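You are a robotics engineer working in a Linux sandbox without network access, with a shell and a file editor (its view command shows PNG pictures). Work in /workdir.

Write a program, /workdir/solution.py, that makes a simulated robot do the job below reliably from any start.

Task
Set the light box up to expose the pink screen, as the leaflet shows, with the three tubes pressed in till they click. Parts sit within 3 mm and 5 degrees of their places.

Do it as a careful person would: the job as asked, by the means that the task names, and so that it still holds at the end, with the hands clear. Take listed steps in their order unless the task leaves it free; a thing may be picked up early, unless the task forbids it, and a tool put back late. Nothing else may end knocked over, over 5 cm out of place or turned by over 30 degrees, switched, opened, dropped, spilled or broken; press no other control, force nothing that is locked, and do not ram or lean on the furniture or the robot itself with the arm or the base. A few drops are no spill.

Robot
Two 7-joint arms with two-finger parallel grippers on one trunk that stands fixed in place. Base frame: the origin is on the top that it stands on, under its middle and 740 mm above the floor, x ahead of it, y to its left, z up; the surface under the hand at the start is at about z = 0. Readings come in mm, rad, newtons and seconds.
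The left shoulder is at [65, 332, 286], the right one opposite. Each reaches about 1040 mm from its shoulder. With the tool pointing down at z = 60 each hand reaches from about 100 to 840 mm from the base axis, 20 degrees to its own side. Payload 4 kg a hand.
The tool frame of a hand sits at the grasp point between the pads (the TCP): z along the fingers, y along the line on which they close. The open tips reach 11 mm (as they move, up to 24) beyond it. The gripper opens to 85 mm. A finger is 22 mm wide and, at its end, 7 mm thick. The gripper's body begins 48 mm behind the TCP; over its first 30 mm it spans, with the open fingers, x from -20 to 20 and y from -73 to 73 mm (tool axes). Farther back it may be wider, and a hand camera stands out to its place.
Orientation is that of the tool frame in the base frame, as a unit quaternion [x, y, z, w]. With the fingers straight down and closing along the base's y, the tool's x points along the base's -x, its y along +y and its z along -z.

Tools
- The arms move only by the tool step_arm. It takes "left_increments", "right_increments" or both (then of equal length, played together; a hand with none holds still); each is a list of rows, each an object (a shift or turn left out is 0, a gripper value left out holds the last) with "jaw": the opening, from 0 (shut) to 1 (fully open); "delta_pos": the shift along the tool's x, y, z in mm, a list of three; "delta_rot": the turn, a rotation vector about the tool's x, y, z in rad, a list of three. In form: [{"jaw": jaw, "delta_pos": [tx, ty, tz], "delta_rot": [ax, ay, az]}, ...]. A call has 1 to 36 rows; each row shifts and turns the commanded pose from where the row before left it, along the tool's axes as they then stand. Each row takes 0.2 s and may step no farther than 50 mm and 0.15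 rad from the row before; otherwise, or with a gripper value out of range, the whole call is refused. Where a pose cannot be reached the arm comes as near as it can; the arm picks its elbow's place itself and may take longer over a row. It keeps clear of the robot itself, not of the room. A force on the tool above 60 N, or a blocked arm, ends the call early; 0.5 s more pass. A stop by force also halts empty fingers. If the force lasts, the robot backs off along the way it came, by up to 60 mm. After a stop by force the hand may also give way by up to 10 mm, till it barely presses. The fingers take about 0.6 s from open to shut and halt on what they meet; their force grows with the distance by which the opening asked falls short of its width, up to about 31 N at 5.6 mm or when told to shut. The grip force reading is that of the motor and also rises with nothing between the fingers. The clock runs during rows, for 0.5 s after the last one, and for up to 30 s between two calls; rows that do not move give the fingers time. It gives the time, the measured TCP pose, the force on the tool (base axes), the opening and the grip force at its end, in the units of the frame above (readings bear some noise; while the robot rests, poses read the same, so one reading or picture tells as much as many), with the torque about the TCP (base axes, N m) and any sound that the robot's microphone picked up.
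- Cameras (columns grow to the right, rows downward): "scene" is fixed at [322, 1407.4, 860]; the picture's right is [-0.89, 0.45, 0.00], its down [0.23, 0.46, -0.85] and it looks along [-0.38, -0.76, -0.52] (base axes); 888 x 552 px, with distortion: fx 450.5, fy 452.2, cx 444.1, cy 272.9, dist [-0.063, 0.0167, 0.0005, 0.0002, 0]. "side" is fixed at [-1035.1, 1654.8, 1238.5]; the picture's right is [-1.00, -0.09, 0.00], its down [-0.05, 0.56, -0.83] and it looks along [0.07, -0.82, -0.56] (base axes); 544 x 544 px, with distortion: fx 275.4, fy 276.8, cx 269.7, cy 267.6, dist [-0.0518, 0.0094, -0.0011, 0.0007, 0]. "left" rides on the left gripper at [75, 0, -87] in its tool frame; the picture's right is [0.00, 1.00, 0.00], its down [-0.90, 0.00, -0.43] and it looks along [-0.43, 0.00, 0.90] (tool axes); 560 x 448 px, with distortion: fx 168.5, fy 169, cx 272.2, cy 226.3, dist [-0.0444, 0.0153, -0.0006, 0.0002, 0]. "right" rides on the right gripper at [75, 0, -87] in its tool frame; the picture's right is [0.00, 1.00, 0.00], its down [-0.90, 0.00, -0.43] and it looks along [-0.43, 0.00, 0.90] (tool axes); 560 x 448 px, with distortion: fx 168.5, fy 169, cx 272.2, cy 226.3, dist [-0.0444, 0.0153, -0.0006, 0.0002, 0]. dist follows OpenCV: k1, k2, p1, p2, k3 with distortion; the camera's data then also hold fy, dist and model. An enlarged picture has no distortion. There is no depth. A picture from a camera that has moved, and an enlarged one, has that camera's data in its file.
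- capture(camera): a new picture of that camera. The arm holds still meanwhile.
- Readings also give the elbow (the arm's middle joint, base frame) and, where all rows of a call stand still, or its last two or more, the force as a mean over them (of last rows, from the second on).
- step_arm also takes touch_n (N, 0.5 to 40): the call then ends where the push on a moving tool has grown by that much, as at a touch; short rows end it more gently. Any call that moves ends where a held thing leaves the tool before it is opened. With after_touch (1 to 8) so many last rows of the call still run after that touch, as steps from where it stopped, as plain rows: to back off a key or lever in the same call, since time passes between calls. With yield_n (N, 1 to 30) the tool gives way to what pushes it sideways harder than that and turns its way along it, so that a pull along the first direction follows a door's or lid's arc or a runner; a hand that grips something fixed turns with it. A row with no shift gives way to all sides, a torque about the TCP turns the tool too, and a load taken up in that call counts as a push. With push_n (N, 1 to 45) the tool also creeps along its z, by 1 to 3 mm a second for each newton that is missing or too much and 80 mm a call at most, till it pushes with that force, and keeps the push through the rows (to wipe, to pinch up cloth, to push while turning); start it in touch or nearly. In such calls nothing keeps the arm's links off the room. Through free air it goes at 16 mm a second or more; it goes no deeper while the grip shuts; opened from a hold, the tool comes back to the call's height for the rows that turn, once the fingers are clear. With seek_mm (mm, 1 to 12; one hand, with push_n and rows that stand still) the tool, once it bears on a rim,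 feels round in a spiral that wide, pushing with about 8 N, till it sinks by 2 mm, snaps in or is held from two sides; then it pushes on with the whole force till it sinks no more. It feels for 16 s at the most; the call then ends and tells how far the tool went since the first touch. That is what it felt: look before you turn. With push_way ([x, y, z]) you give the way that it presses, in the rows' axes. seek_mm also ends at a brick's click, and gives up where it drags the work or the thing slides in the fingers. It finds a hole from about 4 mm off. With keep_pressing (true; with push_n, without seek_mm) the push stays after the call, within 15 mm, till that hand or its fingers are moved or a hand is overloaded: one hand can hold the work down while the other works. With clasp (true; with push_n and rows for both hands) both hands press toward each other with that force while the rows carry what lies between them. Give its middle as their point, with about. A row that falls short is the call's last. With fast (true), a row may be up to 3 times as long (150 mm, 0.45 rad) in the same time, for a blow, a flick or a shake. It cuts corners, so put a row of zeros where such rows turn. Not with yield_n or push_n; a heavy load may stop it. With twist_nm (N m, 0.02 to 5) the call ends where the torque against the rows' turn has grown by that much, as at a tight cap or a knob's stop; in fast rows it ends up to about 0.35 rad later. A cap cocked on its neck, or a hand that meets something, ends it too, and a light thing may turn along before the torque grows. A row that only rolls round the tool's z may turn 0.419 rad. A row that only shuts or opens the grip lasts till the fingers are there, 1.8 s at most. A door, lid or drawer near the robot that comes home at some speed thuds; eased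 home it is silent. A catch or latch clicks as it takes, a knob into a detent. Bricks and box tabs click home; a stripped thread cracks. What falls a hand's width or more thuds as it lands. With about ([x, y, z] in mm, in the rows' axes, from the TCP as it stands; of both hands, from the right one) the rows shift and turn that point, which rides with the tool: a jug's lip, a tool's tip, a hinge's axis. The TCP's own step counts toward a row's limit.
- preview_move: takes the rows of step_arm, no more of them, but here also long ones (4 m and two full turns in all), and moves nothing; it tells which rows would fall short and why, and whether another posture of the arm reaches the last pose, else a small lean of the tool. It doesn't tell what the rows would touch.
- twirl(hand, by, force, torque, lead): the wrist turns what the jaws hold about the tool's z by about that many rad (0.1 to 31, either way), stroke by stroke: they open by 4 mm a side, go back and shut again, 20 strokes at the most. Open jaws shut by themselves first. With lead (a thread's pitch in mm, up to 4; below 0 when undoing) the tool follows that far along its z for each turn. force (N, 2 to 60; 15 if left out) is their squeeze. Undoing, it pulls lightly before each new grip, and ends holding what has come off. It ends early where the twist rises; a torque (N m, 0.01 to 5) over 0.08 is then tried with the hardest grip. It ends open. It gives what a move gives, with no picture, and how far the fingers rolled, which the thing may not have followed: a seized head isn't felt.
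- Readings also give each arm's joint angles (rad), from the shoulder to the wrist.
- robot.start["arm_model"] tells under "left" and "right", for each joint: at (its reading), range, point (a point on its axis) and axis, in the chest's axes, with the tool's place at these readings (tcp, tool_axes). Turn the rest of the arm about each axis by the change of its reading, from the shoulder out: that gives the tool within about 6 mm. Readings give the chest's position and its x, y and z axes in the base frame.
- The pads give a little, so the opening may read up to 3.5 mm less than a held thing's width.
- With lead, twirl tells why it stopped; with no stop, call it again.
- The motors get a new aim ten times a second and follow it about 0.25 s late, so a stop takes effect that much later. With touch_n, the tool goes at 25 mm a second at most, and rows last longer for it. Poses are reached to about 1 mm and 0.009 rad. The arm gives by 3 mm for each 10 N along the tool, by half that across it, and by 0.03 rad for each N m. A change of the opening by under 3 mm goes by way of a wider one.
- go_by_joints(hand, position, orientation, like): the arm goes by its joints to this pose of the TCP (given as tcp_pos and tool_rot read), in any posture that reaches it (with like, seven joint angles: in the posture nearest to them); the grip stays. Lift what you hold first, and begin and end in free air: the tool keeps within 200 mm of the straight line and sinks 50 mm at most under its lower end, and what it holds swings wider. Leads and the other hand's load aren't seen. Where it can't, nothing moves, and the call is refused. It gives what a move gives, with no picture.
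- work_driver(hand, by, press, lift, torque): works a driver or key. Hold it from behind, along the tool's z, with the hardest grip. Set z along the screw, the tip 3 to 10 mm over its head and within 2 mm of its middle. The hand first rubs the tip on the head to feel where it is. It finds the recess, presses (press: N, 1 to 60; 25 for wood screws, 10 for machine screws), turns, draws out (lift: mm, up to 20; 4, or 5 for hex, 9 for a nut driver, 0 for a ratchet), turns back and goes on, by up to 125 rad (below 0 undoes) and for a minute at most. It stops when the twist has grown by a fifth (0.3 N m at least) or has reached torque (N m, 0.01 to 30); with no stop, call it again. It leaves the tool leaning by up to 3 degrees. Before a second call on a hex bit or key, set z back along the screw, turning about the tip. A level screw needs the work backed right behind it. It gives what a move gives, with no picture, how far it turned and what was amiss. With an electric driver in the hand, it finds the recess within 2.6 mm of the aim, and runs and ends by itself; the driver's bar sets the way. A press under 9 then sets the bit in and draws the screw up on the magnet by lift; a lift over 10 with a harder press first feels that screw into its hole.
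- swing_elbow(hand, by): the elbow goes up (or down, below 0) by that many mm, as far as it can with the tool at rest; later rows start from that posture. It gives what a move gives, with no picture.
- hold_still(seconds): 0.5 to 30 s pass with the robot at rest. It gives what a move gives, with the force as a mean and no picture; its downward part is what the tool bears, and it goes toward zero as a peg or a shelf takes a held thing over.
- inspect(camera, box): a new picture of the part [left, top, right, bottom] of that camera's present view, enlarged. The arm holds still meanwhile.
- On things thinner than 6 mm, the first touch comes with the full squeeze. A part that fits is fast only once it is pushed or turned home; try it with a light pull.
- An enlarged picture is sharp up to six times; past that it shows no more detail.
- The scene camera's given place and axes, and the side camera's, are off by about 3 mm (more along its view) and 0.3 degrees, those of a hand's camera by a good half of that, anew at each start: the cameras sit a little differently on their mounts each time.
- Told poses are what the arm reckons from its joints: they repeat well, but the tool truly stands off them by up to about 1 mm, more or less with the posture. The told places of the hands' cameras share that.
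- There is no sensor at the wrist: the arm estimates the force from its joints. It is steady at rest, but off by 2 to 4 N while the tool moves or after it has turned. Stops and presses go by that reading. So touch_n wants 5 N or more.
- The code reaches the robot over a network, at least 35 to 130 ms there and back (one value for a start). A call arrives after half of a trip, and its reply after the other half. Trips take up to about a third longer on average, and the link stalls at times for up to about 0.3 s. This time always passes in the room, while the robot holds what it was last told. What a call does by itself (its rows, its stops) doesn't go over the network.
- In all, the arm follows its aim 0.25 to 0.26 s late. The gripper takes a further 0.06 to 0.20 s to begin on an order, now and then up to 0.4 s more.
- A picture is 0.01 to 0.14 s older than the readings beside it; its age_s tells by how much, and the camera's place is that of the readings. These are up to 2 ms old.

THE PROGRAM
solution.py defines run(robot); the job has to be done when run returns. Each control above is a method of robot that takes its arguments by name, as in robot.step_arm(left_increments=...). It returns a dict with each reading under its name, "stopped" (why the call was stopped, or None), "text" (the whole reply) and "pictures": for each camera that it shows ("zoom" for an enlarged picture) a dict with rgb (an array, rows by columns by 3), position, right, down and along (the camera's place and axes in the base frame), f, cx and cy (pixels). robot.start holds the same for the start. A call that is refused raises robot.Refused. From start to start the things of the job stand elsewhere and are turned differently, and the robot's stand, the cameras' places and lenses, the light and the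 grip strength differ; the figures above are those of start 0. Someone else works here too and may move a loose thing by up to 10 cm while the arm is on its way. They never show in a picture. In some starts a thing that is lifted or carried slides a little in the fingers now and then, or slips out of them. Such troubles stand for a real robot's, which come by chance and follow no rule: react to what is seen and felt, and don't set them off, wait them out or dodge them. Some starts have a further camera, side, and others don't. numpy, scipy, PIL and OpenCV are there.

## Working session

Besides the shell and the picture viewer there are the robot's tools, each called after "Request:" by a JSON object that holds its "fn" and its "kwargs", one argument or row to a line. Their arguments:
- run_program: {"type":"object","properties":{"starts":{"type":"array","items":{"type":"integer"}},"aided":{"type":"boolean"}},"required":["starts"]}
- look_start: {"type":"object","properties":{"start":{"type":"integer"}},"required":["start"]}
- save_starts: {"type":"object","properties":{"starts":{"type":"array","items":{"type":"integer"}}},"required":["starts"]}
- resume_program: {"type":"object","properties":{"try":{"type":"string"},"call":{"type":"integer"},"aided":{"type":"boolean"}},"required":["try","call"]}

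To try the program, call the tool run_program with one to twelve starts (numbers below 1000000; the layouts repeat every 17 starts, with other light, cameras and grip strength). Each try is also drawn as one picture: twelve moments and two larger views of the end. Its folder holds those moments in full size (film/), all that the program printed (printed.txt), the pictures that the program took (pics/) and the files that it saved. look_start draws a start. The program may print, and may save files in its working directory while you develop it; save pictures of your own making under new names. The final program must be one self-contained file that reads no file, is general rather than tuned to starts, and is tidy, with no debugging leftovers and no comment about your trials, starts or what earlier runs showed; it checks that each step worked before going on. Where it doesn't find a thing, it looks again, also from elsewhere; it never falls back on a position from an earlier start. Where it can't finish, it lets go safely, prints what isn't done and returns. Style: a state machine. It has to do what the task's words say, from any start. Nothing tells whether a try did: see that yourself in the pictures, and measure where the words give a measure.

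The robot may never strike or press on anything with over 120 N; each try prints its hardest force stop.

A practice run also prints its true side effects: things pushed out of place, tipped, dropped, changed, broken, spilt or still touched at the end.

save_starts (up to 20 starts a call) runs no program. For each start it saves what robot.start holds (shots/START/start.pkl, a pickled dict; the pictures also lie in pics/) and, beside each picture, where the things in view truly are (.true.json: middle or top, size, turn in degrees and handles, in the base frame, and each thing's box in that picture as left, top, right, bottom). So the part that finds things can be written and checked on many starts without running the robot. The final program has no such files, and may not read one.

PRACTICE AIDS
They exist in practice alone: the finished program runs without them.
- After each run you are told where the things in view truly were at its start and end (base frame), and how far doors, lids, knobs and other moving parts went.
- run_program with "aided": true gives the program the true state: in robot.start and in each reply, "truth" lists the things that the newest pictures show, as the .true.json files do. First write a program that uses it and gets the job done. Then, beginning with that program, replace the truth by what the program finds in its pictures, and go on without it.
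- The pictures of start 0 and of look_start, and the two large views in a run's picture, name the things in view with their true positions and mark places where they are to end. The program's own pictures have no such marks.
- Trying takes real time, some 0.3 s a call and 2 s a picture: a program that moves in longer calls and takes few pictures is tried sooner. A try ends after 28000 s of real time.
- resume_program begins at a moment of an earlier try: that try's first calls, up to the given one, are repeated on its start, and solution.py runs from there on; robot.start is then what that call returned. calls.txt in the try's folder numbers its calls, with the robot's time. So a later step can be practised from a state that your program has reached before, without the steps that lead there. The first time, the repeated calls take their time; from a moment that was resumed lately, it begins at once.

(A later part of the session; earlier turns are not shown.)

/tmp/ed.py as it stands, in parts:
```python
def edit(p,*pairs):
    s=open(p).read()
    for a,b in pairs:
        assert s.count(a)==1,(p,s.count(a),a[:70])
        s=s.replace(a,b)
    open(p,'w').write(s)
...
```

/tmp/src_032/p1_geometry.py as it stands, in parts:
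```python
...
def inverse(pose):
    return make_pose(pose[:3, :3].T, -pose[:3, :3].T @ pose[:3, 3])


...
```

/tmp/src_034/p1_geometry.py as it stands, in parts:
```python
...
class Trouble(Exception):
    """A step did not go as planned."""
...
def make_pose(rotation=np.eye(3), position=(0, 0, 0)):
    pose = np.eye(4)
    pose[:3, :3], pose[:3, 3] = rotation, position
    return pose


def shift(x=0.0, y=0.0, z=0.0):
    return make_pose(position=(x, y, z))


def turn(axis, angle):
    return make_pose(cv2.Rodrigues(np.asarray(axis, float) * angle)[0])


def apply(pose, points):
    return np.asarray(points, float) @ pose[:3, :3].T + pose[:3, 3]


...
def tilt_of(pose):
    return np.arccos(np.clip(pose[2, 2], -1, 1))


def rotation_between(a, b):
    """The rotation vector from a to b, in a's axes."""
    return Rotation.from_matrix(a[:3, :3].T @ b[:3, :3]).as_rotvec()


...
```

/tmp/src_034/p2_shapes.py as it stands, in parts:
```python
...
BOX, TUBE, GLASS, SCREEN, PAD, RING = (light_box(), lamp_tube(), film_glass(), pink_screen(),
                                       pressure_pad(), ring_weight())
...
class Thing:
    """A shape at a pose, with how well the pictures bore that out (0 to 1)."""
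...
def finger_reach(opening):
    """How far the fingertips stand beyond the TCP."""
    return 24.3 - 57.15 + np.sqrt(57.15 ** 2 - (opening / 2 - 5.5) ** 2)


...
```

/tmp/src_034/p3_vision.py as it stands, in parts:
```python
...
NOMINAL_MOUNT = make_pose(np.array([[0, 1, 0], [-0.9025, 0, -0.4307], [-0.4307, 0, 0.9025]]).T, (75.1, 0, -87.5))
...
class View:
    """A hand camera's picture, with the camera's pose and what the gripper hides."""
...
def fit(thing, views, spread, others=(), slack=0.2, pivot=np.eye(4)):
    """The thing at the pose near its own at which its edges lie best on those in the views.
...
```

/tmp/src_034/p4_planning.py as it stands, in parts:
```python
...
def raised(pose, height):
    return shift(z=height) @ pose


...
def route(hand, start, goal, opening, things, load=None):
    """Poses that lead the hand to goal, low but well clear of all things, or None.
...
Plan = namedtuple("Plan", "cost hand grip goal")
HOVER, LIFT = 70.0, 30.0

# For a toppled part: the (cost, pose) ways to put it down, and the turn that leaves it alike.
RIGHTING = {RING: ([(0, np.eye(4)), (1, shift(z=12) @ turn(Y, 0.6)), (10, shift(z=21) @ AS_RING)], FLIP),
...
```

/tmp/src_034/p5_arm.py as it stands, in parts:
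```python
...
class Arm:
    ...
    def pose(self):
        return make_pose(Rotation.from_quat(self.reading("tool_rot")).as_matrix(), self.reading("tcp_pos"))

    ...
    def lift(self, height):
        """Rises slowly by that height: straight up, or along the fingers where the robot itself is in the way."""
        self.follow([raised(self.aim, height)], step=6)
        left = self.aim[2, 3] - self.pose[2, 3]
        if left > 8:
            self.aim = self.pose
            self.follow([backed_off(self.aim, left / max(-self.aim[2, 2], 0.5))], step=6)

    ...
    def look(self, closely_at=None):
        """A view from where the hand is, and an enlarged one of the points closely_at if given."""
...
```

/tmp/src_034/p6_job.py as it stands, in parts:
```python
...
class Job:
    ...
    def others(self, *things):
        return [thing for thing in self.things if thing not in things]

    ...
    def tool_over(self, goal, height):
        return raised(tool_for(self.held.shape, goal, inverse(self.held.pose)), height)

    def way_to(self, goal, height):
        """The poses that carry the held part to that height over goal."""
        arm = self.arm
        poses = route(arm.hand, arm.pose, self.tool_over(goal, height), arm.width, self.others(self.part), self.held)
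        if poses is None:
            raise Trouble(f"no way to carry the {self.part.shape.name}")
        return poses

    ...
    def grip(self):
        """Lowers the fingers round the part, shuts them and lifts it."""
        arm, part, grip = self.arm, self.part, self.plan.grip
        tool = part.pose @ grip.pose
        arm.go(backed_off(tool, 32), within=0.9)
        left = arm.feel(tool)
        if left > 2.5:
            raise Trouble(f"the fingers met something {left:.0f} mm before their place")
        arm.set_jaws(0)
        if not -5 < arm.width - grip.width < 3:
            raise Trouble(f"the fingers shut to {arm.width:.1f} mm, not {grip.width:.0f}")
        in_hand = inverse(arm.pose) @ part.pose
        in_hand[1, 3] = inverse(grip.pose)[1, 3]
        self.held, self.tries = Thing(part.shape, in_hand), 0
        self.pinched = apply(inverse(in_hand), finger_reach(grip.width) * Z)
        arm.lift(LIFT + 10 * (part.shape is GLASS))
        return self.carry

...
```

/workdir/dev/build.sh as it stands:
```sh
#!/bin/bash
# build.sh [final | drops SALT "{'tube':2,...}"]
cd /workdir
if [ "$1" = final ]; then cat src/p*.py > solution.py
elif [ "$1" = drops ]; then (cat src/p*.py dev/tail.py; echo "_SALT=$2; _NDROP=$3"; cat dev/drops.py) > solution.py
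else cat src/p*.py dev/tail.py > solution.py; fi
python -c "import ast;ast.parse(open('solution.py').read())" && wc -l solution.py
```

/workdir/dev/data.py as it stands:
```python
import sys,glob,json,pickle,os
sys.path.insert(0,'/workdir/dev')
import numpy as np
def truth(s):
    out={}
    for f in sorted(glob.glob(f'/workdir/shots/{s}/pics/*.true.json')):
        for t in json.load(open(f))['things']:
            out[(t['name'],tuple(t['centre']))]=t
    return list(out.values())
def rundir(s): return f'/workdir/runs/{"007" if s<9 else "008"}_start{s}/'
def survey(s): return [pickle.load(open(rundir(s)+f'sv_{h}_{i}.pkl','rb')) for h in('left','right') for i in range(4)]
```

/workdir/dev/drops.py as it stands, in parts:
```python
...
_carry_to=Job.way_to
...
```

```bash
cd /workdir; ls runs/035_start1009 runs/035_start1009/film; ls runs/035_start1009/pics | wc -l; ls runs/035_start1009/pics | head -8; cat runs/035_start1009/pics/$(ls runs/035_start1009/pics | grep json | sed -n 30p) | head -c 600; echo; awk '{print}' runs/035_start1009/calls.txt | sed -n 195,275p | tr '\n' ';' | sed 's/ s / /g'
```

```text
runs/035_start1009:
calls.txt
film
film.png
pics
printed.txt
solution.py

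runs/035_start1009/film:
00_0s.png
01_45s.png
02_95s.png
03_124s.png
04_158s.png
05_198s.png
06_241s.png
07_329s.png
08_413s.png
09_546s.png
10_639s.png
11_781s.png
262
000_left.json
000_left.png
000_right.json
000_right.png
000_scene.json
000_scene.png
000_side.json
000_side.png
{"position": [290.0, -153.9, 377.9], "right": [-1.0, -0.0038, 0.0054], "down": [-0.0011, 0.9043, 0.4269], "along": [-0.0065, 0.4269, -0.9043], "f": 168.5, "cx": 272.2, "cy": 226.3, "fy": 169.0, "dist": [-0.0444, 0.0153, -0.0006, 0.0002, 0], "model": "radial", "age_s": 0.091}
195 374.7 step_arm;196 375.5 step_arm;197 376.7 step_arm;198 378.1 step_arm;199 379.1 step_arm;200 380.6 step_arm;201 381.7 hold_still;202 381.8 capture;203 381.9 inspect;204 383.9 step_arm;205 390.7 go_by_joints;206 391.5 step_arm;207 392.6 hold_still;208 392.7 capture;209 392.8 inspect;210 392.9 preview_move;211 394.7 step_arm;212 395.8 hold_still;213 395.9 capture;214 395.9 inspect;215 397.3 step_arm;216 398.7 step_arm;217 402.4 go_by_joints;218 403.8 step_arm;219 404.8 hold_still;220 404.9 capture;221 406.2 preview_move;222 407.9 step_arm;223 409.0 hold_still;224 409.1 capture;225 409.2 inspect;226 413.3 step_arm;227 414.1 step_arm;228 416.9 step_arm;229 418.1 step_arm;230 420.1 step_arm;231 421.2 hold_still;232 421.2 capture;233 421.7 preview_move;234 425.8 step_arm;235 426.9 hold_still;236 428.3 step_arm;237 429.3 step_arm;238 430.6 step_arm;239 432.4 step_arm;240 435.7 go_by_joints;241 436.8 hold_still;242 436.9 capture;243 438.7 go_by_joints;244 439.8 hold_still;245 439.9 capture;246 442.2 go_by_joints;247 443.2 hold_still;248 443.3 capture;249 446.2 go_by_joints;250 447.3 hold_still;251 447.4 capture;252 454.6 go_by_joints;253 466.4 go_by_joints;254 467.5 hold_still;255 467.5 capture;256 469.4 go_by_joints;257 470.5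 hold_still;258 470.6 capture;259 472.9 go_by_joints;260 473.9 hold_still;261 474.0 capture;262 476.9 go_by_joints;263 478.0 hold_still;264 478.1 capture;265 515.2 go_by_joints;266 524.4 go_by_joints;267 525.1 step_arm;268 526.2 hold_still;269 526.3 capture;270 526.4 inspect;271 526.5 preview_move;272 528.3 step_arm;273 529.4 hold_still;274 529.5 capture;275 529.6 inspect;
```

View /workdir/runs/035_start1009/film.png

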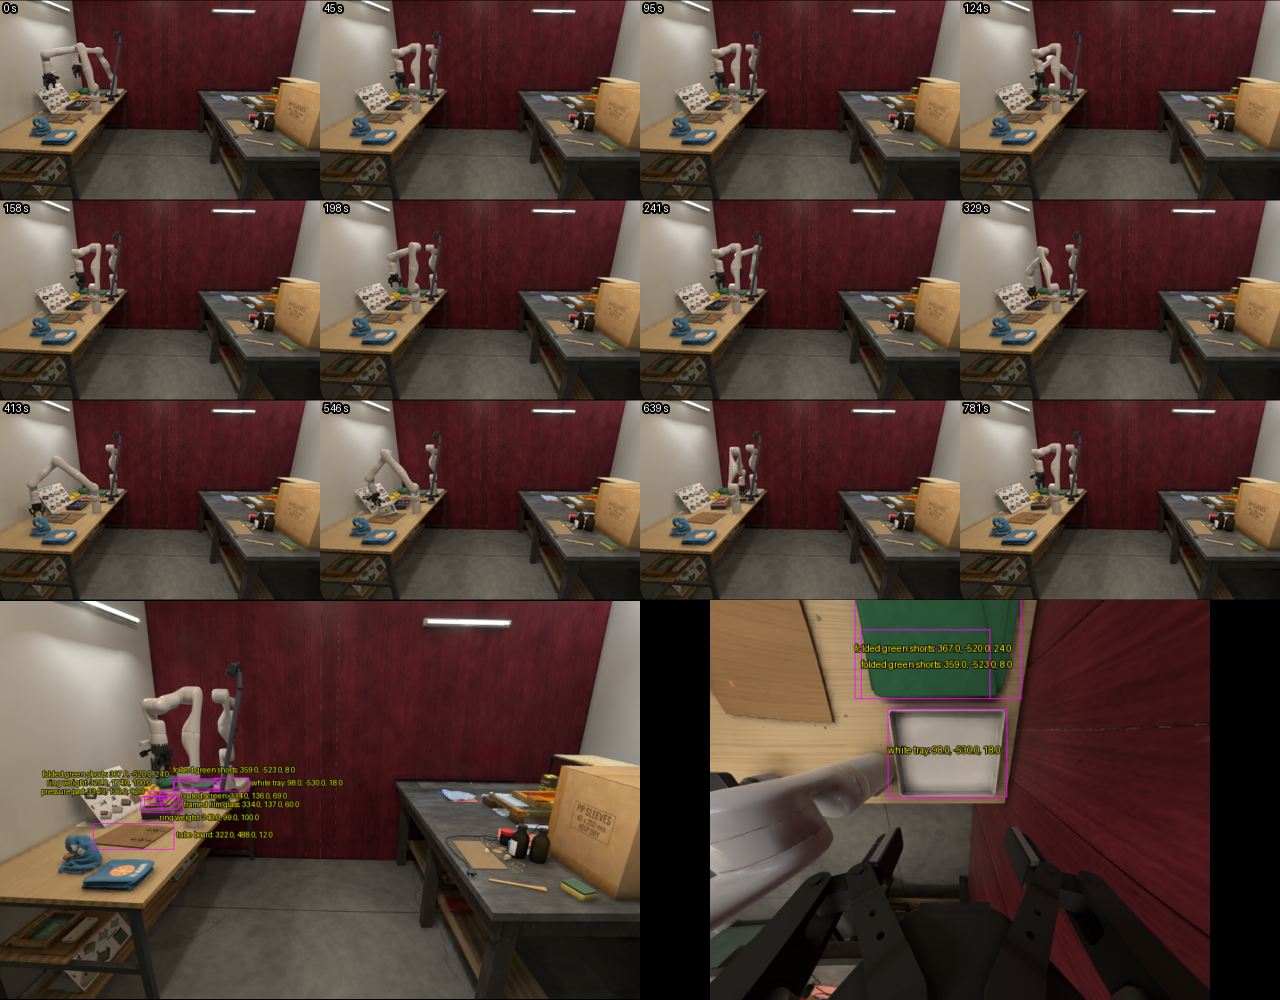

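```bash
cd /workdir; cat dev/mont.py | head -20; python - <<'E'
import glob,json
for s in (1009,1011):
    calls=[l.split() for l in open(f'runs/035_start{s}/calls.txt')]
    pics=sorted(f for f in glob.glob(f'runs/035_start{s}/pics/*.json') if not f.split('/')[-1].startswith('000'))
    cap=[c for c in calls if c[-1] in('capture','inspect')]
    print(s,len(pics),len(cap))
    lo,hi=(395,480) if s==1009 else (240,345)
    for p,c in zip(pics,cap):
        if lo<float(c[1])<hi: print(' ',c[0],c[1],p.split('/')[-1][:-5],json.load(open(p))['position'],end=';')
    print()
E
```

```text
import sys,cv2,numpy as np
out=sys.argv[1]; cols=int(sys.argv[2]); rot='-r' in sys.argv
fs=[f for f in sys.argv[3:] if f!='-r']
ims=[]
for f in fs:
    im=cv2.imread(f)
    if rot: im=im[::-1,::-1].copy()
    s=min(560/im.shape[1],448/im.shape[0]); im=cv2.resize(im,None,fx=s,fy=s,interpolation=cv2.INTER_AREA)
    c=np.zeros((448,560,3),np.uint8); c[:im.shape[0],:im.shape[1]]=im[:448,:560]
    cv2.putText(c,'/'.join(f.split('/')[-2:])[-40:],(4,14),0,0.45,(0,255,255),1); ims.append(c)
while len(ims)%cols: ims.append(ims[0]*0)
cv2.imwrite(out,np.vstack([np.hstack(ims[i:i+cols]) for i in range(0,len(ims),cols)]))
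1009 127 127
  213 395.9 242_left [496.2, 102.3, 238.7];  214 395.9 243_zoom [496.2, 102.3, 238.7];  220 404.9 249_left [529.6, 689.6, 245.7];  224 409.1 253_left [486.9, 656.2, 170.5];  225 409.2 254_zoom [486.9, 656.2, 170.5];  232 421.2 262_left [487.1, 658.4, 165.1];  242 436.9 273_left [420.1, 35.1, 377.9];  245 439.9 276_left [420.6, 234.8, 377.8];  248 443.3 279_left [420.4, 434.7, 377.9];  251 447.4 282_left [405.0, 69.5, 377.9];  255 467.5 287_right [419.7, -33.9, 377.4];  258 470.6 290_right [419.4, -234.7, 377.5];  261 474.0 293_right [419.1, -434.5, 377.1];  264 478.1 296_right [404.5, -69.7, 376.9];
1011 118 118
  159 250.1 182_left [527.0, -41.2, 318.8];  160 250.2 183_zoom [527.0, -41.2, 318.8];  164 253.1 187_left [495.8, 4.2, 238.5];  165 253.2 188_zoom [495.9, 4.2, 238.5];  171 261.1 194_left [606.5, 249.4, 244.6];  175 265.2 199_left [575.3, 294.3, 171.0];  176 265.2 200_zoom [575.3, 294.3, 171.0];  182 277.3 207_left [576.5, 293.9, 165.6];  197 317.6 223_left [290.0, 155.4, 377.1];  200 321.2 227_left [289.6, 355.2, 378.3];  203 325.4 230_left [290.0, 555.4, 377.8];  206 330.3 233_left [274.5, 190.7, 377.5];
```

```bash
cd /workdir; A=runs/035_start1009/pics; B=runs/035_start1011/pics; python dev/mont.py /tmp/m.png 3 $A/253_left.png $A/262_left.png $A/276_left.png $B/199_left.png $B/207_left.png $B/227_left.png; sed -n 176,196p runs/035_start1011/calls.txt | tr '\n' ';'
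```

```text
176 265.2 s inspect;177 269.4 s step_arm;178 272.2 s step_arm;179 274.1 s step_arm;180 276.1 s step_arm;181 277.2 s hold_still;182 277.3 s capture;183 277.9 s preview_move;184 282.0 s step_arm;185 283.1 s hold_still;186 284.7 s step_arm;187 286.2 s preview_move;188 301.8 s step_arm;189 304.1 s step_arm;190 305.4 s step_arm;191 306.8 s step_arm;192 307.8 s step_arm;193 309.6 s step_arm;194 310.9 s step_arm;195 316.4 s go_by_joints;196 317.5 s hold_still;
```

View /tmp/m.png

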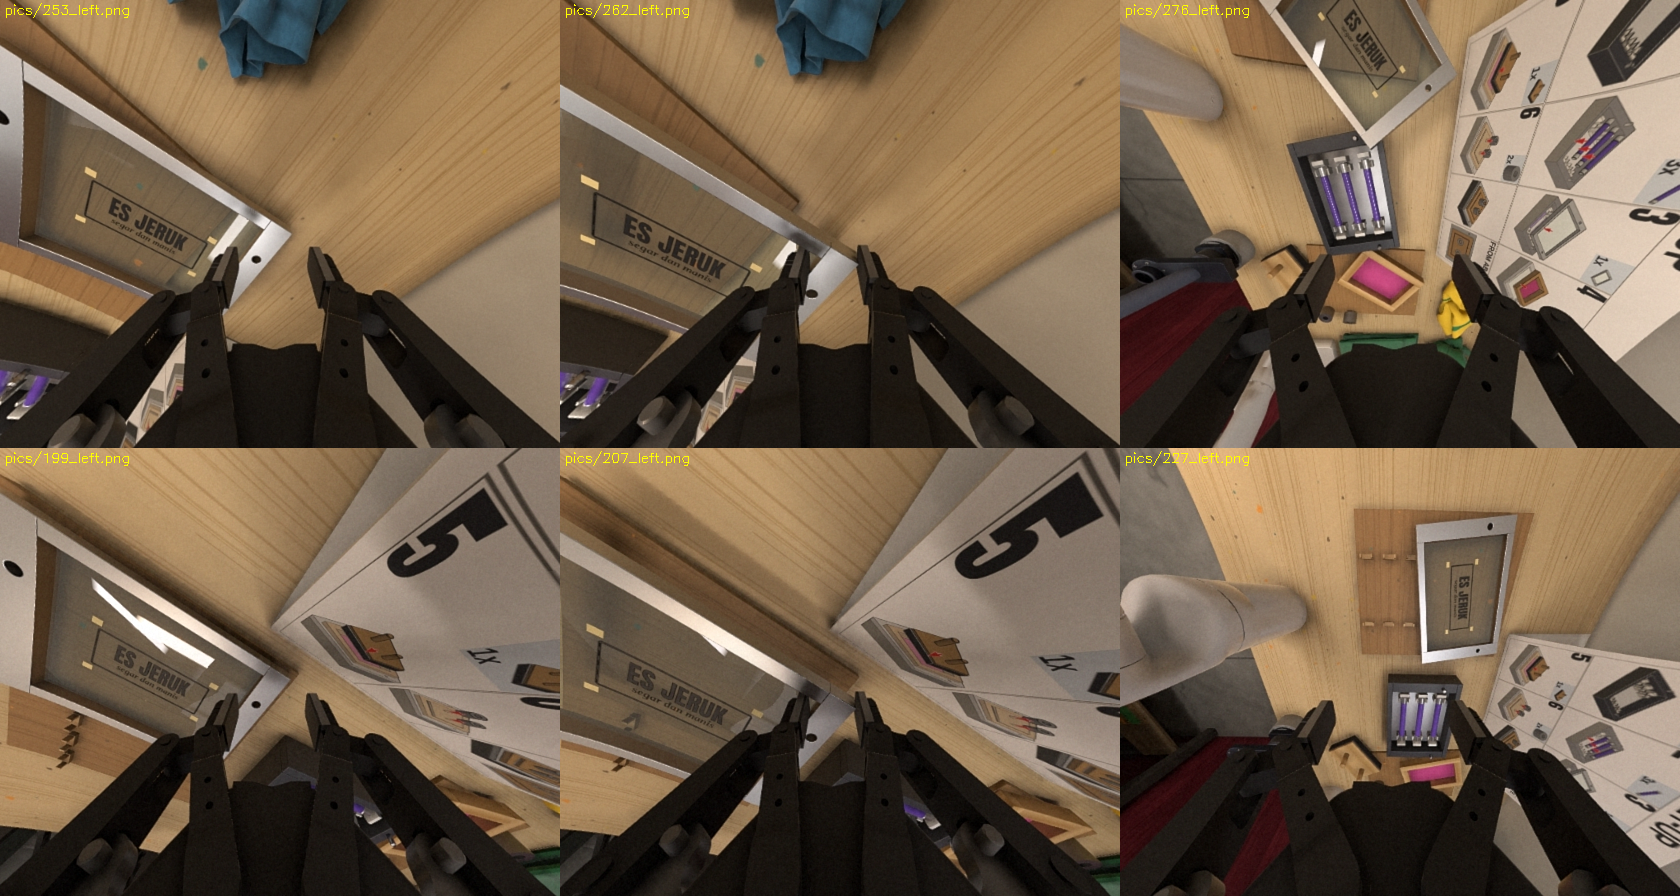

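```bash
cd /workdir; cat > /tmp/g.py <<'E'
import sys; sys.path.insert(0,'/workdir/dev')
from lib import *
import json
np.set_printoptions(suppress=True,precision=1)
def V(f,op):
    j=json.load(open(f+'.json')); j['rgb']=cv2.imread(f+'.png')[:,:,::-1].copy()
    R=np.array([j['right'],j['down'],j['along']]).T; u,_,vt=np.linalg.svd(R)
    cam=make_pose(u@vt,j['position']); tool=cam@inverse(NOMINAL_MOUNT)
    return View(j,tool,NOMINAL_MOUNT,op),tool
ims=[]
for d,a,b,g in (('1009','253','262',(432,519,9,3)),('1011','199','207',(441,358,9,-91))):
    v,t=V(f'/workdir/runs/035_start{d}/pics/{a}_left',52.8)
    r=fit(Thing(GLASS,shift(*g[:3])@turn(Z,np.radians(g[3]))),[v],(3,3,4,2,2,2)); print(d,'lying',r.position,np.degrees(tilt_of(r.pose)).round(1),round(r.score,2),'tool',t[:3,3])
    v2,t2=V(f'/workdir/runs/035_start{d}/pics/{b}_left',36.8)
    pivot=inverse(raised(r.pose,40))@t2@shift(z=finger_reach(36.8)-6)
    for sp in ((1,.4,1,1.8,1.5,.6),(4,.4,4,1.8,6,.6),(4,1,4,6,6,2)):
        h=fit(Thing(GLASS,raised(r.pose,40)),[v2],sp,pivot=pivot); print('   held',h.position,'tilt',np.degrees(tilt_of(h.pose)).round(1),'sc',round(h.score,2),'lowest',apply(h.pose,GLASS.skin)[:,2].min().round(1),'tool',t2[:3,3],np.degrees(rotation_between(raised(r.pose,40)@pivot,h.pose@pivot)))
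E
python /tmp/g.py; grep -h -A3 "== carry film glass" runs/03[24]_*/log.txt | grep "fit#" | awk 'NR%2==1' | cut -c1-150; grep -h -A3 "== align film glass" runs/03[24]_*/log.txt | grep "fit#.*held" | cut -c1-150 | awk 'NR%2==1'
```

```text
1009 lying [432.3 519.   11.5] 0.2 0.82 tool [533.  597.8  82.4]
   held [434.2 517.6  47.8] tilt 1.9 sc 0.75 lowest 43.6 tool [533.1 599.   77.6] [-1.5 -1.4 -0.7]
   held [434.7 516.9  47.1] tilt 1.8 sc 0.77 lowest 42.6 tool [533.1 599.   77.6] [-1.3 -1.6 -0.6]
   held [435.  516.8  47. ] tilt 2.1 sc 0.77 lowest 41.9 tool [533.1 599.   77.6] [-1.4 -1.8 -0.8]
1011 lying [439.2 358.    6.4] 0.3 0.91 tool [513.2 252.2  83.4]
   held [438.4 357.   45.2] tilt 0.5 sc 0.75 lowest 43.8 tool [514.2 252.   78. ] [-0.5 -0.6 -0.3]
   held [438.  356.7  44.8] tilt 0.5 sc 0.76 lowest 43.4 tool [514.2 252.   78. ] [-0.3 -0.7 -0.2]
   held [437.9 356.4  44.6] tilt 0.5 sc 0.77 lowest 43.3 tool [514.2 252.   78. ] [-0.3 -0.7 -0.2]
   fit#134 held v[108] film glass [443.4 366.9  48.4] yaw -90.0 tilt 0.3 sc 0.77 d [ 0.6 -0.9 -0.7] [-0.2 -0.3  0.3]
   fit#60 held v[45] film glass [431.7 300.3  46.4] yaw -86.9 tilt 0.7 sc 0.73 d [ 1.  -1.4 -1.1] [-0.  -0.5  0.6]
   fit#60 held v[45] film glass [433.2 517.9  48.1] yaw 3.2 tilt 1.1 sc 0.76 d [ 0.6 -1.   0.3] [-0.8 -0.3  0.2]
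   fit#67 held v[50] film glass [498.4 315.3  45.5] yaw 14.6 tilt 1.1 sc 0.73 d [ 1.6 -1.7 -3.2] [ 0.4 -1.3  0.7]
   fit#60 held v[45] film glass [440.5 356.3  46.8] yaw -90.5 tilt 1.0 sc 0.78 d [ 0.8 -0.9 -1.7] [-0.1 -0.9  0.2]
   fit#62 held v[48] film glass [397.8 381.9  46.5] yaw -85.5 tilt 0.9 sc 0.75 d [ 0.7 -0.8 -1.7] [-0.1 -0.8  0.2]
   fit#63 held v[47] film glass [436.5 342.3  48.7] yaw 96.5 tilt 0.3 sc 0.83 d [-0.1  0.1 -0.1] [ 0.1 -0.1 -0.1]
   fit#90 held v[76] film glass [435.6 153.7  47. ] yaw -90.8 tilt 0.8 sc 0.70 d [-0.1 -0.3 -0.6] [-0.3 -0.2 -0. ]
   fit#60 held v[45] film glass [431.4 379.6  47.8] yaw -90.5 tilt 0.9 sc 0.73 d [ 0.5 -0.7 -1.1] [-0.1 -0.5  0.2]
   fit#60 held v[45] film glass [459.6 535.1  46.7] yaw -164.0 tilt 2.3 sc 0.75 d [ 0.7 -0.9 -1.5] [-0.5 -0.9  0.3]
   fit#66 held v[51] film glass [500.  479.9  46.6] yaw -179.2 tilt 1.5 sc 0.74 d [ 0.5 -0.5 -1.8] [-0.5 -1.   0. ]
   fit#60 held v[45] film glass [428.  313.1  46. ] yaw -89.6 tilt 0.9 sc 0.79 d [-0.5 -0.4 -1.8] [-0.5  1.  -0.1]
   fit#60 held v[45] film glass [425.6 261.7  46.7] yaw -90.5 tilt 1.3 sc 0.78 d [ 0.4 -0.6 -1.3] [-0.2 -0.8  0. ]
   fit#67 held v[50] film glass [491.4 320.9  45.6] yaw -86.8 tilt 1.3 sc 0.81 d [-0.6 -0.9 -1.1] [-0.5  0.7 -0.2]
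   fit#60 held v[45] film glass [434.9 339.2  47.7] yaw -90.3 tilt 0.6 sc 0.75 d [ 0.7 -1.1 -0.6] [-0.2 -0.3  0.4]
   fit#76 held v[53] film glass [428.7 454.8  47.2] yaw -93.0 tilt 0.3 sc 0.74 d [ 0.5 -0.8 -0.4] [-0.2 -0.3  0.3]
   fit#60 held v[45] film glass [401.8 311.   46.6] yaw -89.3 tilt 0.8 sc 0.77 d [ 0.5 -0.5 -1.2] [-0.1 -0.6  0.3]
   fit#136 held v[109] film glass [361.3  64.7  84.9] yaw -90.1 tilt 0.3 sc 0.77 d [ 0.3 -0.2 -0.5] [-0.1 -0.2  0.1]
   fit#62 held v[46] film glass [358.6 -35.1  83.4] yaw -89.9 tilt 0.8 sc 0.76 d [ 0.4 -0.1 -2.2] [ 0.4 -1.   0. ]
   fit#62 held v[46] film glass [358.7 165.4  85.6] yaw -90.0 tilt 0.5 sc 0.77 d [ 0.3 -0.2 -0.8] [ 0.4 -0.1  0.2]
   fit#69 held v[51] film glass [360.4 -34.3  84.4] yaw -89.7 tilt 0.5 sc 0.81 d [ 0.6 -0.7 -1.7] [ 0.4 -0.5  0.4]
   fit#62 held v[46] film glass [360.2  64.5  84.2] yaw -90.0 tilt 0.6 sc 0.81 d [ 0.5 -0.4 -1.5] [ 0.1 -0.6  0.2]
   fit#70 held v[50] film glass [359.4  64.8  75.4] yaw -89.8 tilt 1.9 sc 0.78 d [ 0.9 -0.5 -3.5] [ 0.7 -1.4  0.3]
   fit#78 held v[54] film glass [360.   65.9  78.8] yaw -90.2 tilt 0.3 sc 0.78 d [-0.1  0.2  0.2] [ 0.1  0.1 -0. ]
   fit#64 held v[49] film glass [361.4  65.6  84.5] yaw -90.1 tilt 0.6 sc 0.78 d [ 0.1 -0.1 -0.5] [ 0.  -0.1  0. ]
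   fit#65 held v[48] film glass [359.9  65.1  85. ] yaw -89.9 tilt 0.4 sc 0.80 d [ 0.3 -0.5 -0.7] [ 0.1 -0.4  0.3]
   fit#92 held v[77] film glass [ 360.4 -134.6   85.2] yaw -90.2 tilt 0.4 sc 0.79 d [ 0.3  0.1 -0.4] [-0.1 -0.3 -0.1]
   fit#62 held v[46] film glass [360.   63.5  77.7] yaw -89.3 tilt 3.0 sc 0.74 d [ 1.5 -0.6 -7. ] [ 1.7 -2.1  0.7]
   fit#62 held v[46] film glass [359.6 165.   86.1] yaw -90.1 tilt 0.3 sc 0.81 d [ 0.  -0.  -0.4] [ 0.3  0.1 -0. ]
   fit#68 held v[52] film glass [360.1 165.3  84.7] yaw -90.0 tilt 0.6 sc 0.78 d [-0.   0.  -0.6] [ 0.3  0.1 -0.1]
   fit#62 held v[46] film glass [359.3 -33.   84. ] yaw -90.2 tilt 0.2 sc 0.79 d [-0.4 -0.3 -0.6] [-0.1  0.3 -0.2]
   fit#62 held v[46] film glass [360.  -34.4  85.9] yaw -89.8 tilt 0.2 sc 0.80 d [ 0.  -0.  -0.4] [ 0.1 -0.1 -0. ]
   fit#69 held v[51] film glass [361.9 -35.1  85.5] yaw -90.0 tilt 0.2 sc 0.76 d [-0.3 -0.2 -0.4] [-0.1  0.1 -0.1]
   fit#62 held v[46] film glass [359.2  65.   85. ] yaw -89.9 tilt 0.2 sc 0.81 d [ 0.2 -0.2 -0.4] [ 0.  -0.2  0.1]
   fit#78 held v[54] film glass [359.4 166.1  84.6] yaw -89.8 tilt 0.7 sc 0.78 d [ 0.  -0.  -0.4] [ 0.1 -0.1  0. ]
   fit#62 held v[46] film glass [359.8  13.9  83.4] yaw -89.8 tilt 0.6 sc 0.79 d [ 0.1 -0.1 -0.3] [ 0.  -0.1  0. ]
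```

```bash
cd /workdir; cat > solution.py <<'E'
import pickle
def run(robot):
    print(robot.start["text"][:900])
    r=robot.hold_still(seconds=0.5)
    out={"left":robot.capture(camera="left")["pictures"]["left"],"state":{k:v for k,v in r.items() if k.startswith("left")}}
    robot.inspect(camera="scene",box=[190,230,370,380])
    pickle.dump(out,open("look.pkl","wb"))
E
```

```text
(no output)
```

Request:
{"fn": "resume_program", "kwargs": {
  "try": "035_start1011",
  "call": 184
}}

```text
start 1011: the program ran to its end; ended at 283 s after 3 calls; force stops 0; side effects: lb glass is still touched; picture: runs/036_start1011/film.png
truly, at the start (base frame, mm): framed film glass middle [441.0, 358.0, 17.0], turned -91.0 degrees; coated screen middle [423.0, -180.0, 21.0], turned 14.0 degrees; pressure pad middle [173.0, -106.0, 41.0], turned 122.0 degrees; ring weight middle [241.0, -256.0, 23.0], turned -124.0 degrees; ring weight middle [467.0, -323.0, 23.0], turned 147.0 degrees; lamp tube middle [221.0, 125.0, 8.0], turned 89.0 degrees; lamp tube middle [166.0, 257.0, 8.0], turned 104.0 degrees; lamp tube middle [263.0, 289.0, 17.0], turned 96.0 degrees; tube board middle [376.0, 359.0, 12.0], turned -91.0 degrees; pad board middle [361.0, -217.0, 5.0], turned -88.0 degrees; light box middle [361.0, 65.0, 33.0], turned -90.0 degrees; light box leaflet middle [648.0, 70.0, 133.0], turned -90.0 degrees; yellow towel middle [618.0, -311.0, 26.0], its own corners [[628.0, -323.0, 3.0], [631.0, -422.0, 28.0], [616.0, -395.0, 52.0], [680.0, -198.0, 10.0]], 21% lying open
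truly, at the end (base frame, mm): framed film glass middle [356.0, 60.0, 76.0], turned -86.0 degrees; coated screen middle [423.0, -180.0, 21.0], turned 14.0 degrees; pressure pad middle [173.0, -106.0, 41.0], turned 122.0 degrees; ring weight middle [241.0, -256.0, 23.0], turned -124.0 degrees; ring weight middle [467.0, -323.0, 23.0], turned 147.0 degrees; lamp tube middle [318.0, 60.0, 30.0], turned 88.0 degrees; lamp tube middle [406.0, 57.0, 30.0], turned 89.0 degrees; lamp tube middle [362.0, 59.0, 30.0], turned 89.0 degrees; light box middle [362.0, 59.0, 33.0], turned -91.0 degrees; pad board middle [361.0, -217.0, 5.0], turned -88.0 degrees; light box leaflet middle [648.0, 70.0, 133.0], turned -90.0 degrees; yellow towel middle [618.0, -311.0, 26.0], its own corners [[628.0, -323.0, 3.0], [631.0, -422.0, 28.0], [616.0, -395.0, 52.0], [680.0, -198.0, 10.0]], 21% lying open; white tray middle [98.0, -630.0, 18.0], turned -90.0 degrees; tube board middle [376.0, 359.0, 12.0], turned -91.0 degrees; folded green shorts middle [367.0, -620.0, 24.0], turned -89.0 degrees; folded green shorts middle [359.0, -623.0, 8.0], turned -91.0 degrees
t: 282.0
left_tcp_pos: [436.2, -30.1, 110.6]
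left_tool_rot: [0.957, 0.29, 0.006, -0.015]
left_contact_force: [0.2, 13.6, -5.1]
left_wrist_torque: [-0.13, -0.33, -0.81]
left_width: 36.9
left_grip_force: 31.8
left_joint angles: [0.794, 0.707, 0.031, 1.496, 0.007, 0.96, -1.363]
left_elbow: [255.0, 139.1, 606.0]
right_tcp_pos: [80.1, -545.3, 340.4]
right_tool_rot: [1.0, -0.001, 0.0, -0.003]
right_contact_force: [0.1, -0.8, -4.5]
right_wrist_torque: [-0.02, -0.14, -0.05]
right_width: 85.3
right_grip_force: 0.1
right_joint angles: [-1.381, -0.227, 0.077, 1.944, 0.017, 1.428, 1.45]
right_elbow: [37.1, -238.8, 695.9]
left joints allow a turn about the tool's z of: [5.236, -2.443]
chest position: [0.0, 0.1, 285.9]
chest axes: [[1.0, 0.0, 0.0], [0.0, 1.0, 0.0], [0.0, 0.0, 1.0]]
```

```bash
cd /workdir; ls runs/036_start1011/pics; python dev/mont.py /tmp/m.png 2 $(ls runs/036_start1011/pics/*_left.png | tail -1) $(ls runs/036_start1011/pics/*zoom.png | tail -1); cat > /tmp/g2.py <<'E'
exec(open('/tmp/g.py').read().split('ims=[]')[0])
o=pickle.load(open('/workdir/runs/036_start1011/look.pkl','rb')); s=o['state']
tool=make_pose(Rotation.from_quat(s['left_tool_rot']).as_matrix(),s['left_tcp_pos']); v=View(o['left'],tool,NOMINAL_MOUNT,36.9)
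g=shift(356,60,68)@turn(Z,np.radians(-86))
h=fit(Thing(GLASS,g),[v],(3,3,4,6,6,2)); print(h.position,np.degrees(tilt_of(h.pose)),h.score,np.degrees(rotation_between(g,h.pose)))
print([apply(h.pose,(x,y,0)) for x in(120,-120) for y in (85,-85)])
E
python /tmp/g2.py
```

```text
212_left.json
212_left.png
213_zoom.json
213_zoom.png
[354.9  59.   64.5] 6.896400777682017 0.8378497089857524 [ 5.6 -4.  -0.2]
[array([446.8, -54.5,  81.3]), array([278.1, -66.4,  64.7]), array([431.7, 184.4,  64.4]), array([263. , 172.6,  47.8])]
```

View /tmp/m.png

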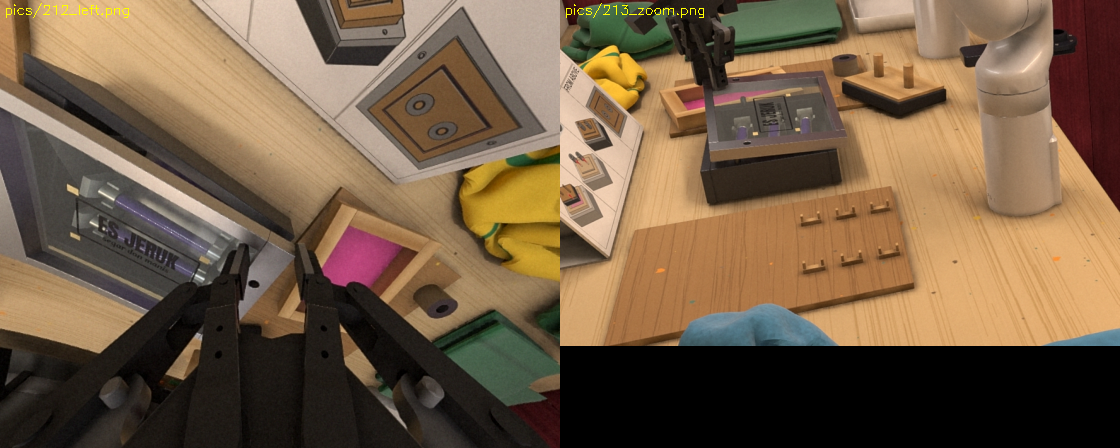

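```bash
cd /workdir; cat > /tmp/sag.py <<'E'
import glob,re,numpy as np,collections
R=collections.defaultdict(list)
for f in sorted(glob.glob('runs/0[23][0-9]_start*/log.txt')):
    if int(f[5:8])<22: continue
    L=open(f).read().splitlines(); prev=None
    for i,l in enumerate(L):
        if l.startswith('== '):
            st=l.split()[1]
            if st=='align' and prev=='carry':
                ms=[re.match(r'\s+fit#\d+ held v\[.*?\] (.*?) \[.*\].* sc (\S+) d \[(.*?)\] \[(.*?)\]',x) for x in L[i+1:i+3]]
                if all(ms):
                    m=ms[1] if float(ms[1][2])>float(ms[0][2])+0.05 else ms[0]
                    d=np.array(m[3].split(),float); r=np.array(m[4].split(),float)
                    R[m[1]].append((round(np.hypot(r[0],r[1]),1),d[2],f[5:-8]))
            prev=st
for k,v in R.items(): print(k,len(v),'tilt',[(a,b) for a,b,_ in sorted(v)[::-1][:7]],'| sink',sorted(b for _,b,_ in v)[:6])
E
python /tmp/sag.py | sed 's/np.float64//g'; cat dev/drops.py; cat dev/slips.py | head -30
```

```text
tube 152 tilt [((7.1), (8.5)), ((5.6), (-0.4)), ((5.5), (2.0)), ((3.8), (4.3)), ((3.7), (5.4)), ((2.2), (3.4)), ((2.2), (2.8))] | sink [(-1.1), (-0.9), (-0.8), (-0.8), (-0.8), (-0.7)]
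film glass 50 tilt [((3.1), (-7.1)), ((2.7), (-7.0)), ((2.4), (-5.9)), ((2.1), (-4.6)), ((1.3), (-2.9)), ((1.1), (-2.2)), ((1.1), (-2.4))] | sink [(-7.1), (-7.0), (-5.9), (-4.6), (-2.9), (-2.4)]
screen 51 tilt [((1.6), (-8.9)), ((1.4), (-6.2)), ((0.8), (-2.2)), ((0.3), (0.1)), ((0.3), (-0.1)), ((0.2), (0.2)), ((0.2), (0.2))] | sink [(-8.9), (-6.2), (-2.2), (-0.2), (-0.1), (-0.1)]
pad 48 tilt [((4.5), (-2.7)), ((2.4), (-1.7)), ((2.2), (-1.7)), ((1.9), (-2.8)), ((1.1), (1.3)), ((0.8), (-0.5)), ((0.6), (-0.7))] | sink [(-2.8), (-2.7), (-1.7), (-1.7), (-0.7), (-0.7)]
ring 98 tilt [((2.2), (-2.9)), ((0.6), (-0.3)), ((0.6), (-0.4)), ((0.6), (-0.5)), ((0.5), (-0.2)), ((0.4), (0.1)), ((0.4), (0.0))] | sink [(-4.5), (-4.2), (-4.1), (-2.9), (-2.3), (-2.0)]

# ======== DEV ONLY: forced drops
_DROP={'row':None,'done':[]}; _RNG=[None]
_carry_to=Job.way_to
def _ct(self,goal,height):
    arm=self.arm; sh=self.part.shape
    if _RNG[0] is None: _RNG[0]=np.random.default_rng(int(abs(np.array(arm.robot.start['left_tcp_pos'])).sum()*10)+_SALT)
    if _sys._getframe(1).f_code.co_name=='carry' and not self.staging and _DROP['done'].count(sh.name)<_NDROP.get(sh.name,0):
        poses=route(arm.hand,arm.pose,self.tool_over(goal,height),arm.width,self.others(self.part),self.held)
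        if poses:
            box=self.stack[0]
            def out(p):
                c=apply(inverse(box.pose)@p@self.held.pose,sh.middle); return max(abs(c[0])-120,abs(c[1])-85)
            o=np.array([out(p) for p in poses]); w=0.15+((o<50)&(o>-45)); w[:1]=0
            k=_RNG[0].choice(len(poses),p=w/w.sum()); _DROP['done'].append(sh.name)
            arm.follow(poses[:max(k-8,1)])
            aims=[arm.aim]+poses[max(k-8,1):k+2]
            rows=[{"delta_pos":apply(inverse(a),b[:3,3]).tolist(),"delta_rot":rotation_between(a,b).tolist()} for a,b in zip(aims,aims[1:])]
            rows=[r for r in rows if np.linalg.norm(r['delta_pos'])<49 and np.linalg.norm(r['delta_rot'])<0.149] or [{}]
            rows[max(len(rows)-3,0)]['jaw']=min((arm.width+16)/85,1)
            arm.call('step_arm',**{arm.hand+'_increments':rows}); arm.aim=arm.pose
            raise Trouble(f'FORCED DROP {sh.name} out={o[k]:.0f}')
    return _carry_to(self,goal,height)
Job.way_to=_ct
import glob,re,sys
for d in sorted(x for a in sys.argv[1:] for x in glob.glob(f'runs/{a}_start*')):
    L=open(d+'/log.txt').read().splitlines(); out=[]
    for i,l in enumerate(L):
        if l.startswith('== grip'):
            name=l.split()[2]; seg=[]
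            for m in L[i+1:]:
                if m.startswith(('== grip','== release','== recover','== choose')): break
                seg.append(m)
            w=[re.search(r' w([\d.]+)',m).group(1) for m in seg if ' step 2J' in m]
            fits=[m for m in seg if ' held ' in m and ' d [' in m]
            dz=[(float(re.search(r'sc ([\d.]+)',m).group(1)),re.search(r' d \[([^\]]*)\]',m).group(1).split()) for m in fits]
            big=[b for a,b in dz[1::2] if a>0.45 and max(abs(float(x)) for x in b)>2.5 and name!='film']
            lost=[re.search(r'step (\d+).*row (\d+)',m).groups() for m in seg if 'left the tool' in m and ' step ' in m]
            if name=='ring' or lost and name!='film' or big: out.append(f"{name} w{w[:1]} {'slide'+str(big) if big else ''} {'LOST'+str(lost) if lost else ''}")
    print(d[5:],'; '.join(out).replace("'",""))
```

```bash
cd /workdir; python - <<'E'
import sys; sys.path.insert(0,'dev')
from ed import edit
edit('src/p4_planning.py',
("""HOVER, LIFT = 70.0, 30.0
""","""HOVER, LIFT = 70.0, 30.0
DROOP = {GLASS: 40.0}                 # how far a part's far end may sink if it slides in the fingers
"""))
edit('src/p6_job.py',
("""        \"\"\"The poses that carry the held part to that height over goal.\"\"\"
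        arm = self.arm
        poses = route(arm.hand, arm.pose, self.tool_over(goal, height), arm.width, self.others(self.part), self.held)
        if poses is None:
            raise Trouble(f"no way to carry the {self.part.shape.name}")
""","""        \"\"\"The poses that carry the held part to that height over goal, with room for it to droop.\"\"\"
        arm, shape = self.arm, self.held.shape
        droop = DROOP.get(shape, 0)
        load = Thing(shape, inverse(arm.pose) @ raised(arm.pose @ self.held.pose, -droop))
        poses = route(arm.hand, arm.pose, self.tool_over(goal, height + droop), arm.width, self.others(self.part), load)
        if poses is None:
            raise Trouble(f"no way to carry the {shape.name}")
"""),
("""        arm.lift(LIFT + 10 * (part.shape is GLASS))
""","""        arm.lift(LIFT + DROOP.get(part.shape, 0) / 2)
"""))
edit('dev/drops.py',
("""        poses=route(arm.hand,arm.pose,self.tool_over(goal,height),arm.width,self.others(self.part),self.held)
""","""        poses=_carry_to(self,goal,height)
"""))
E
dev/build.sh drops 5 "{'film glass':3}"; cat src/p*.py | awk 'length>120' | wc -l
```

```text
2020 solution.py
0
```

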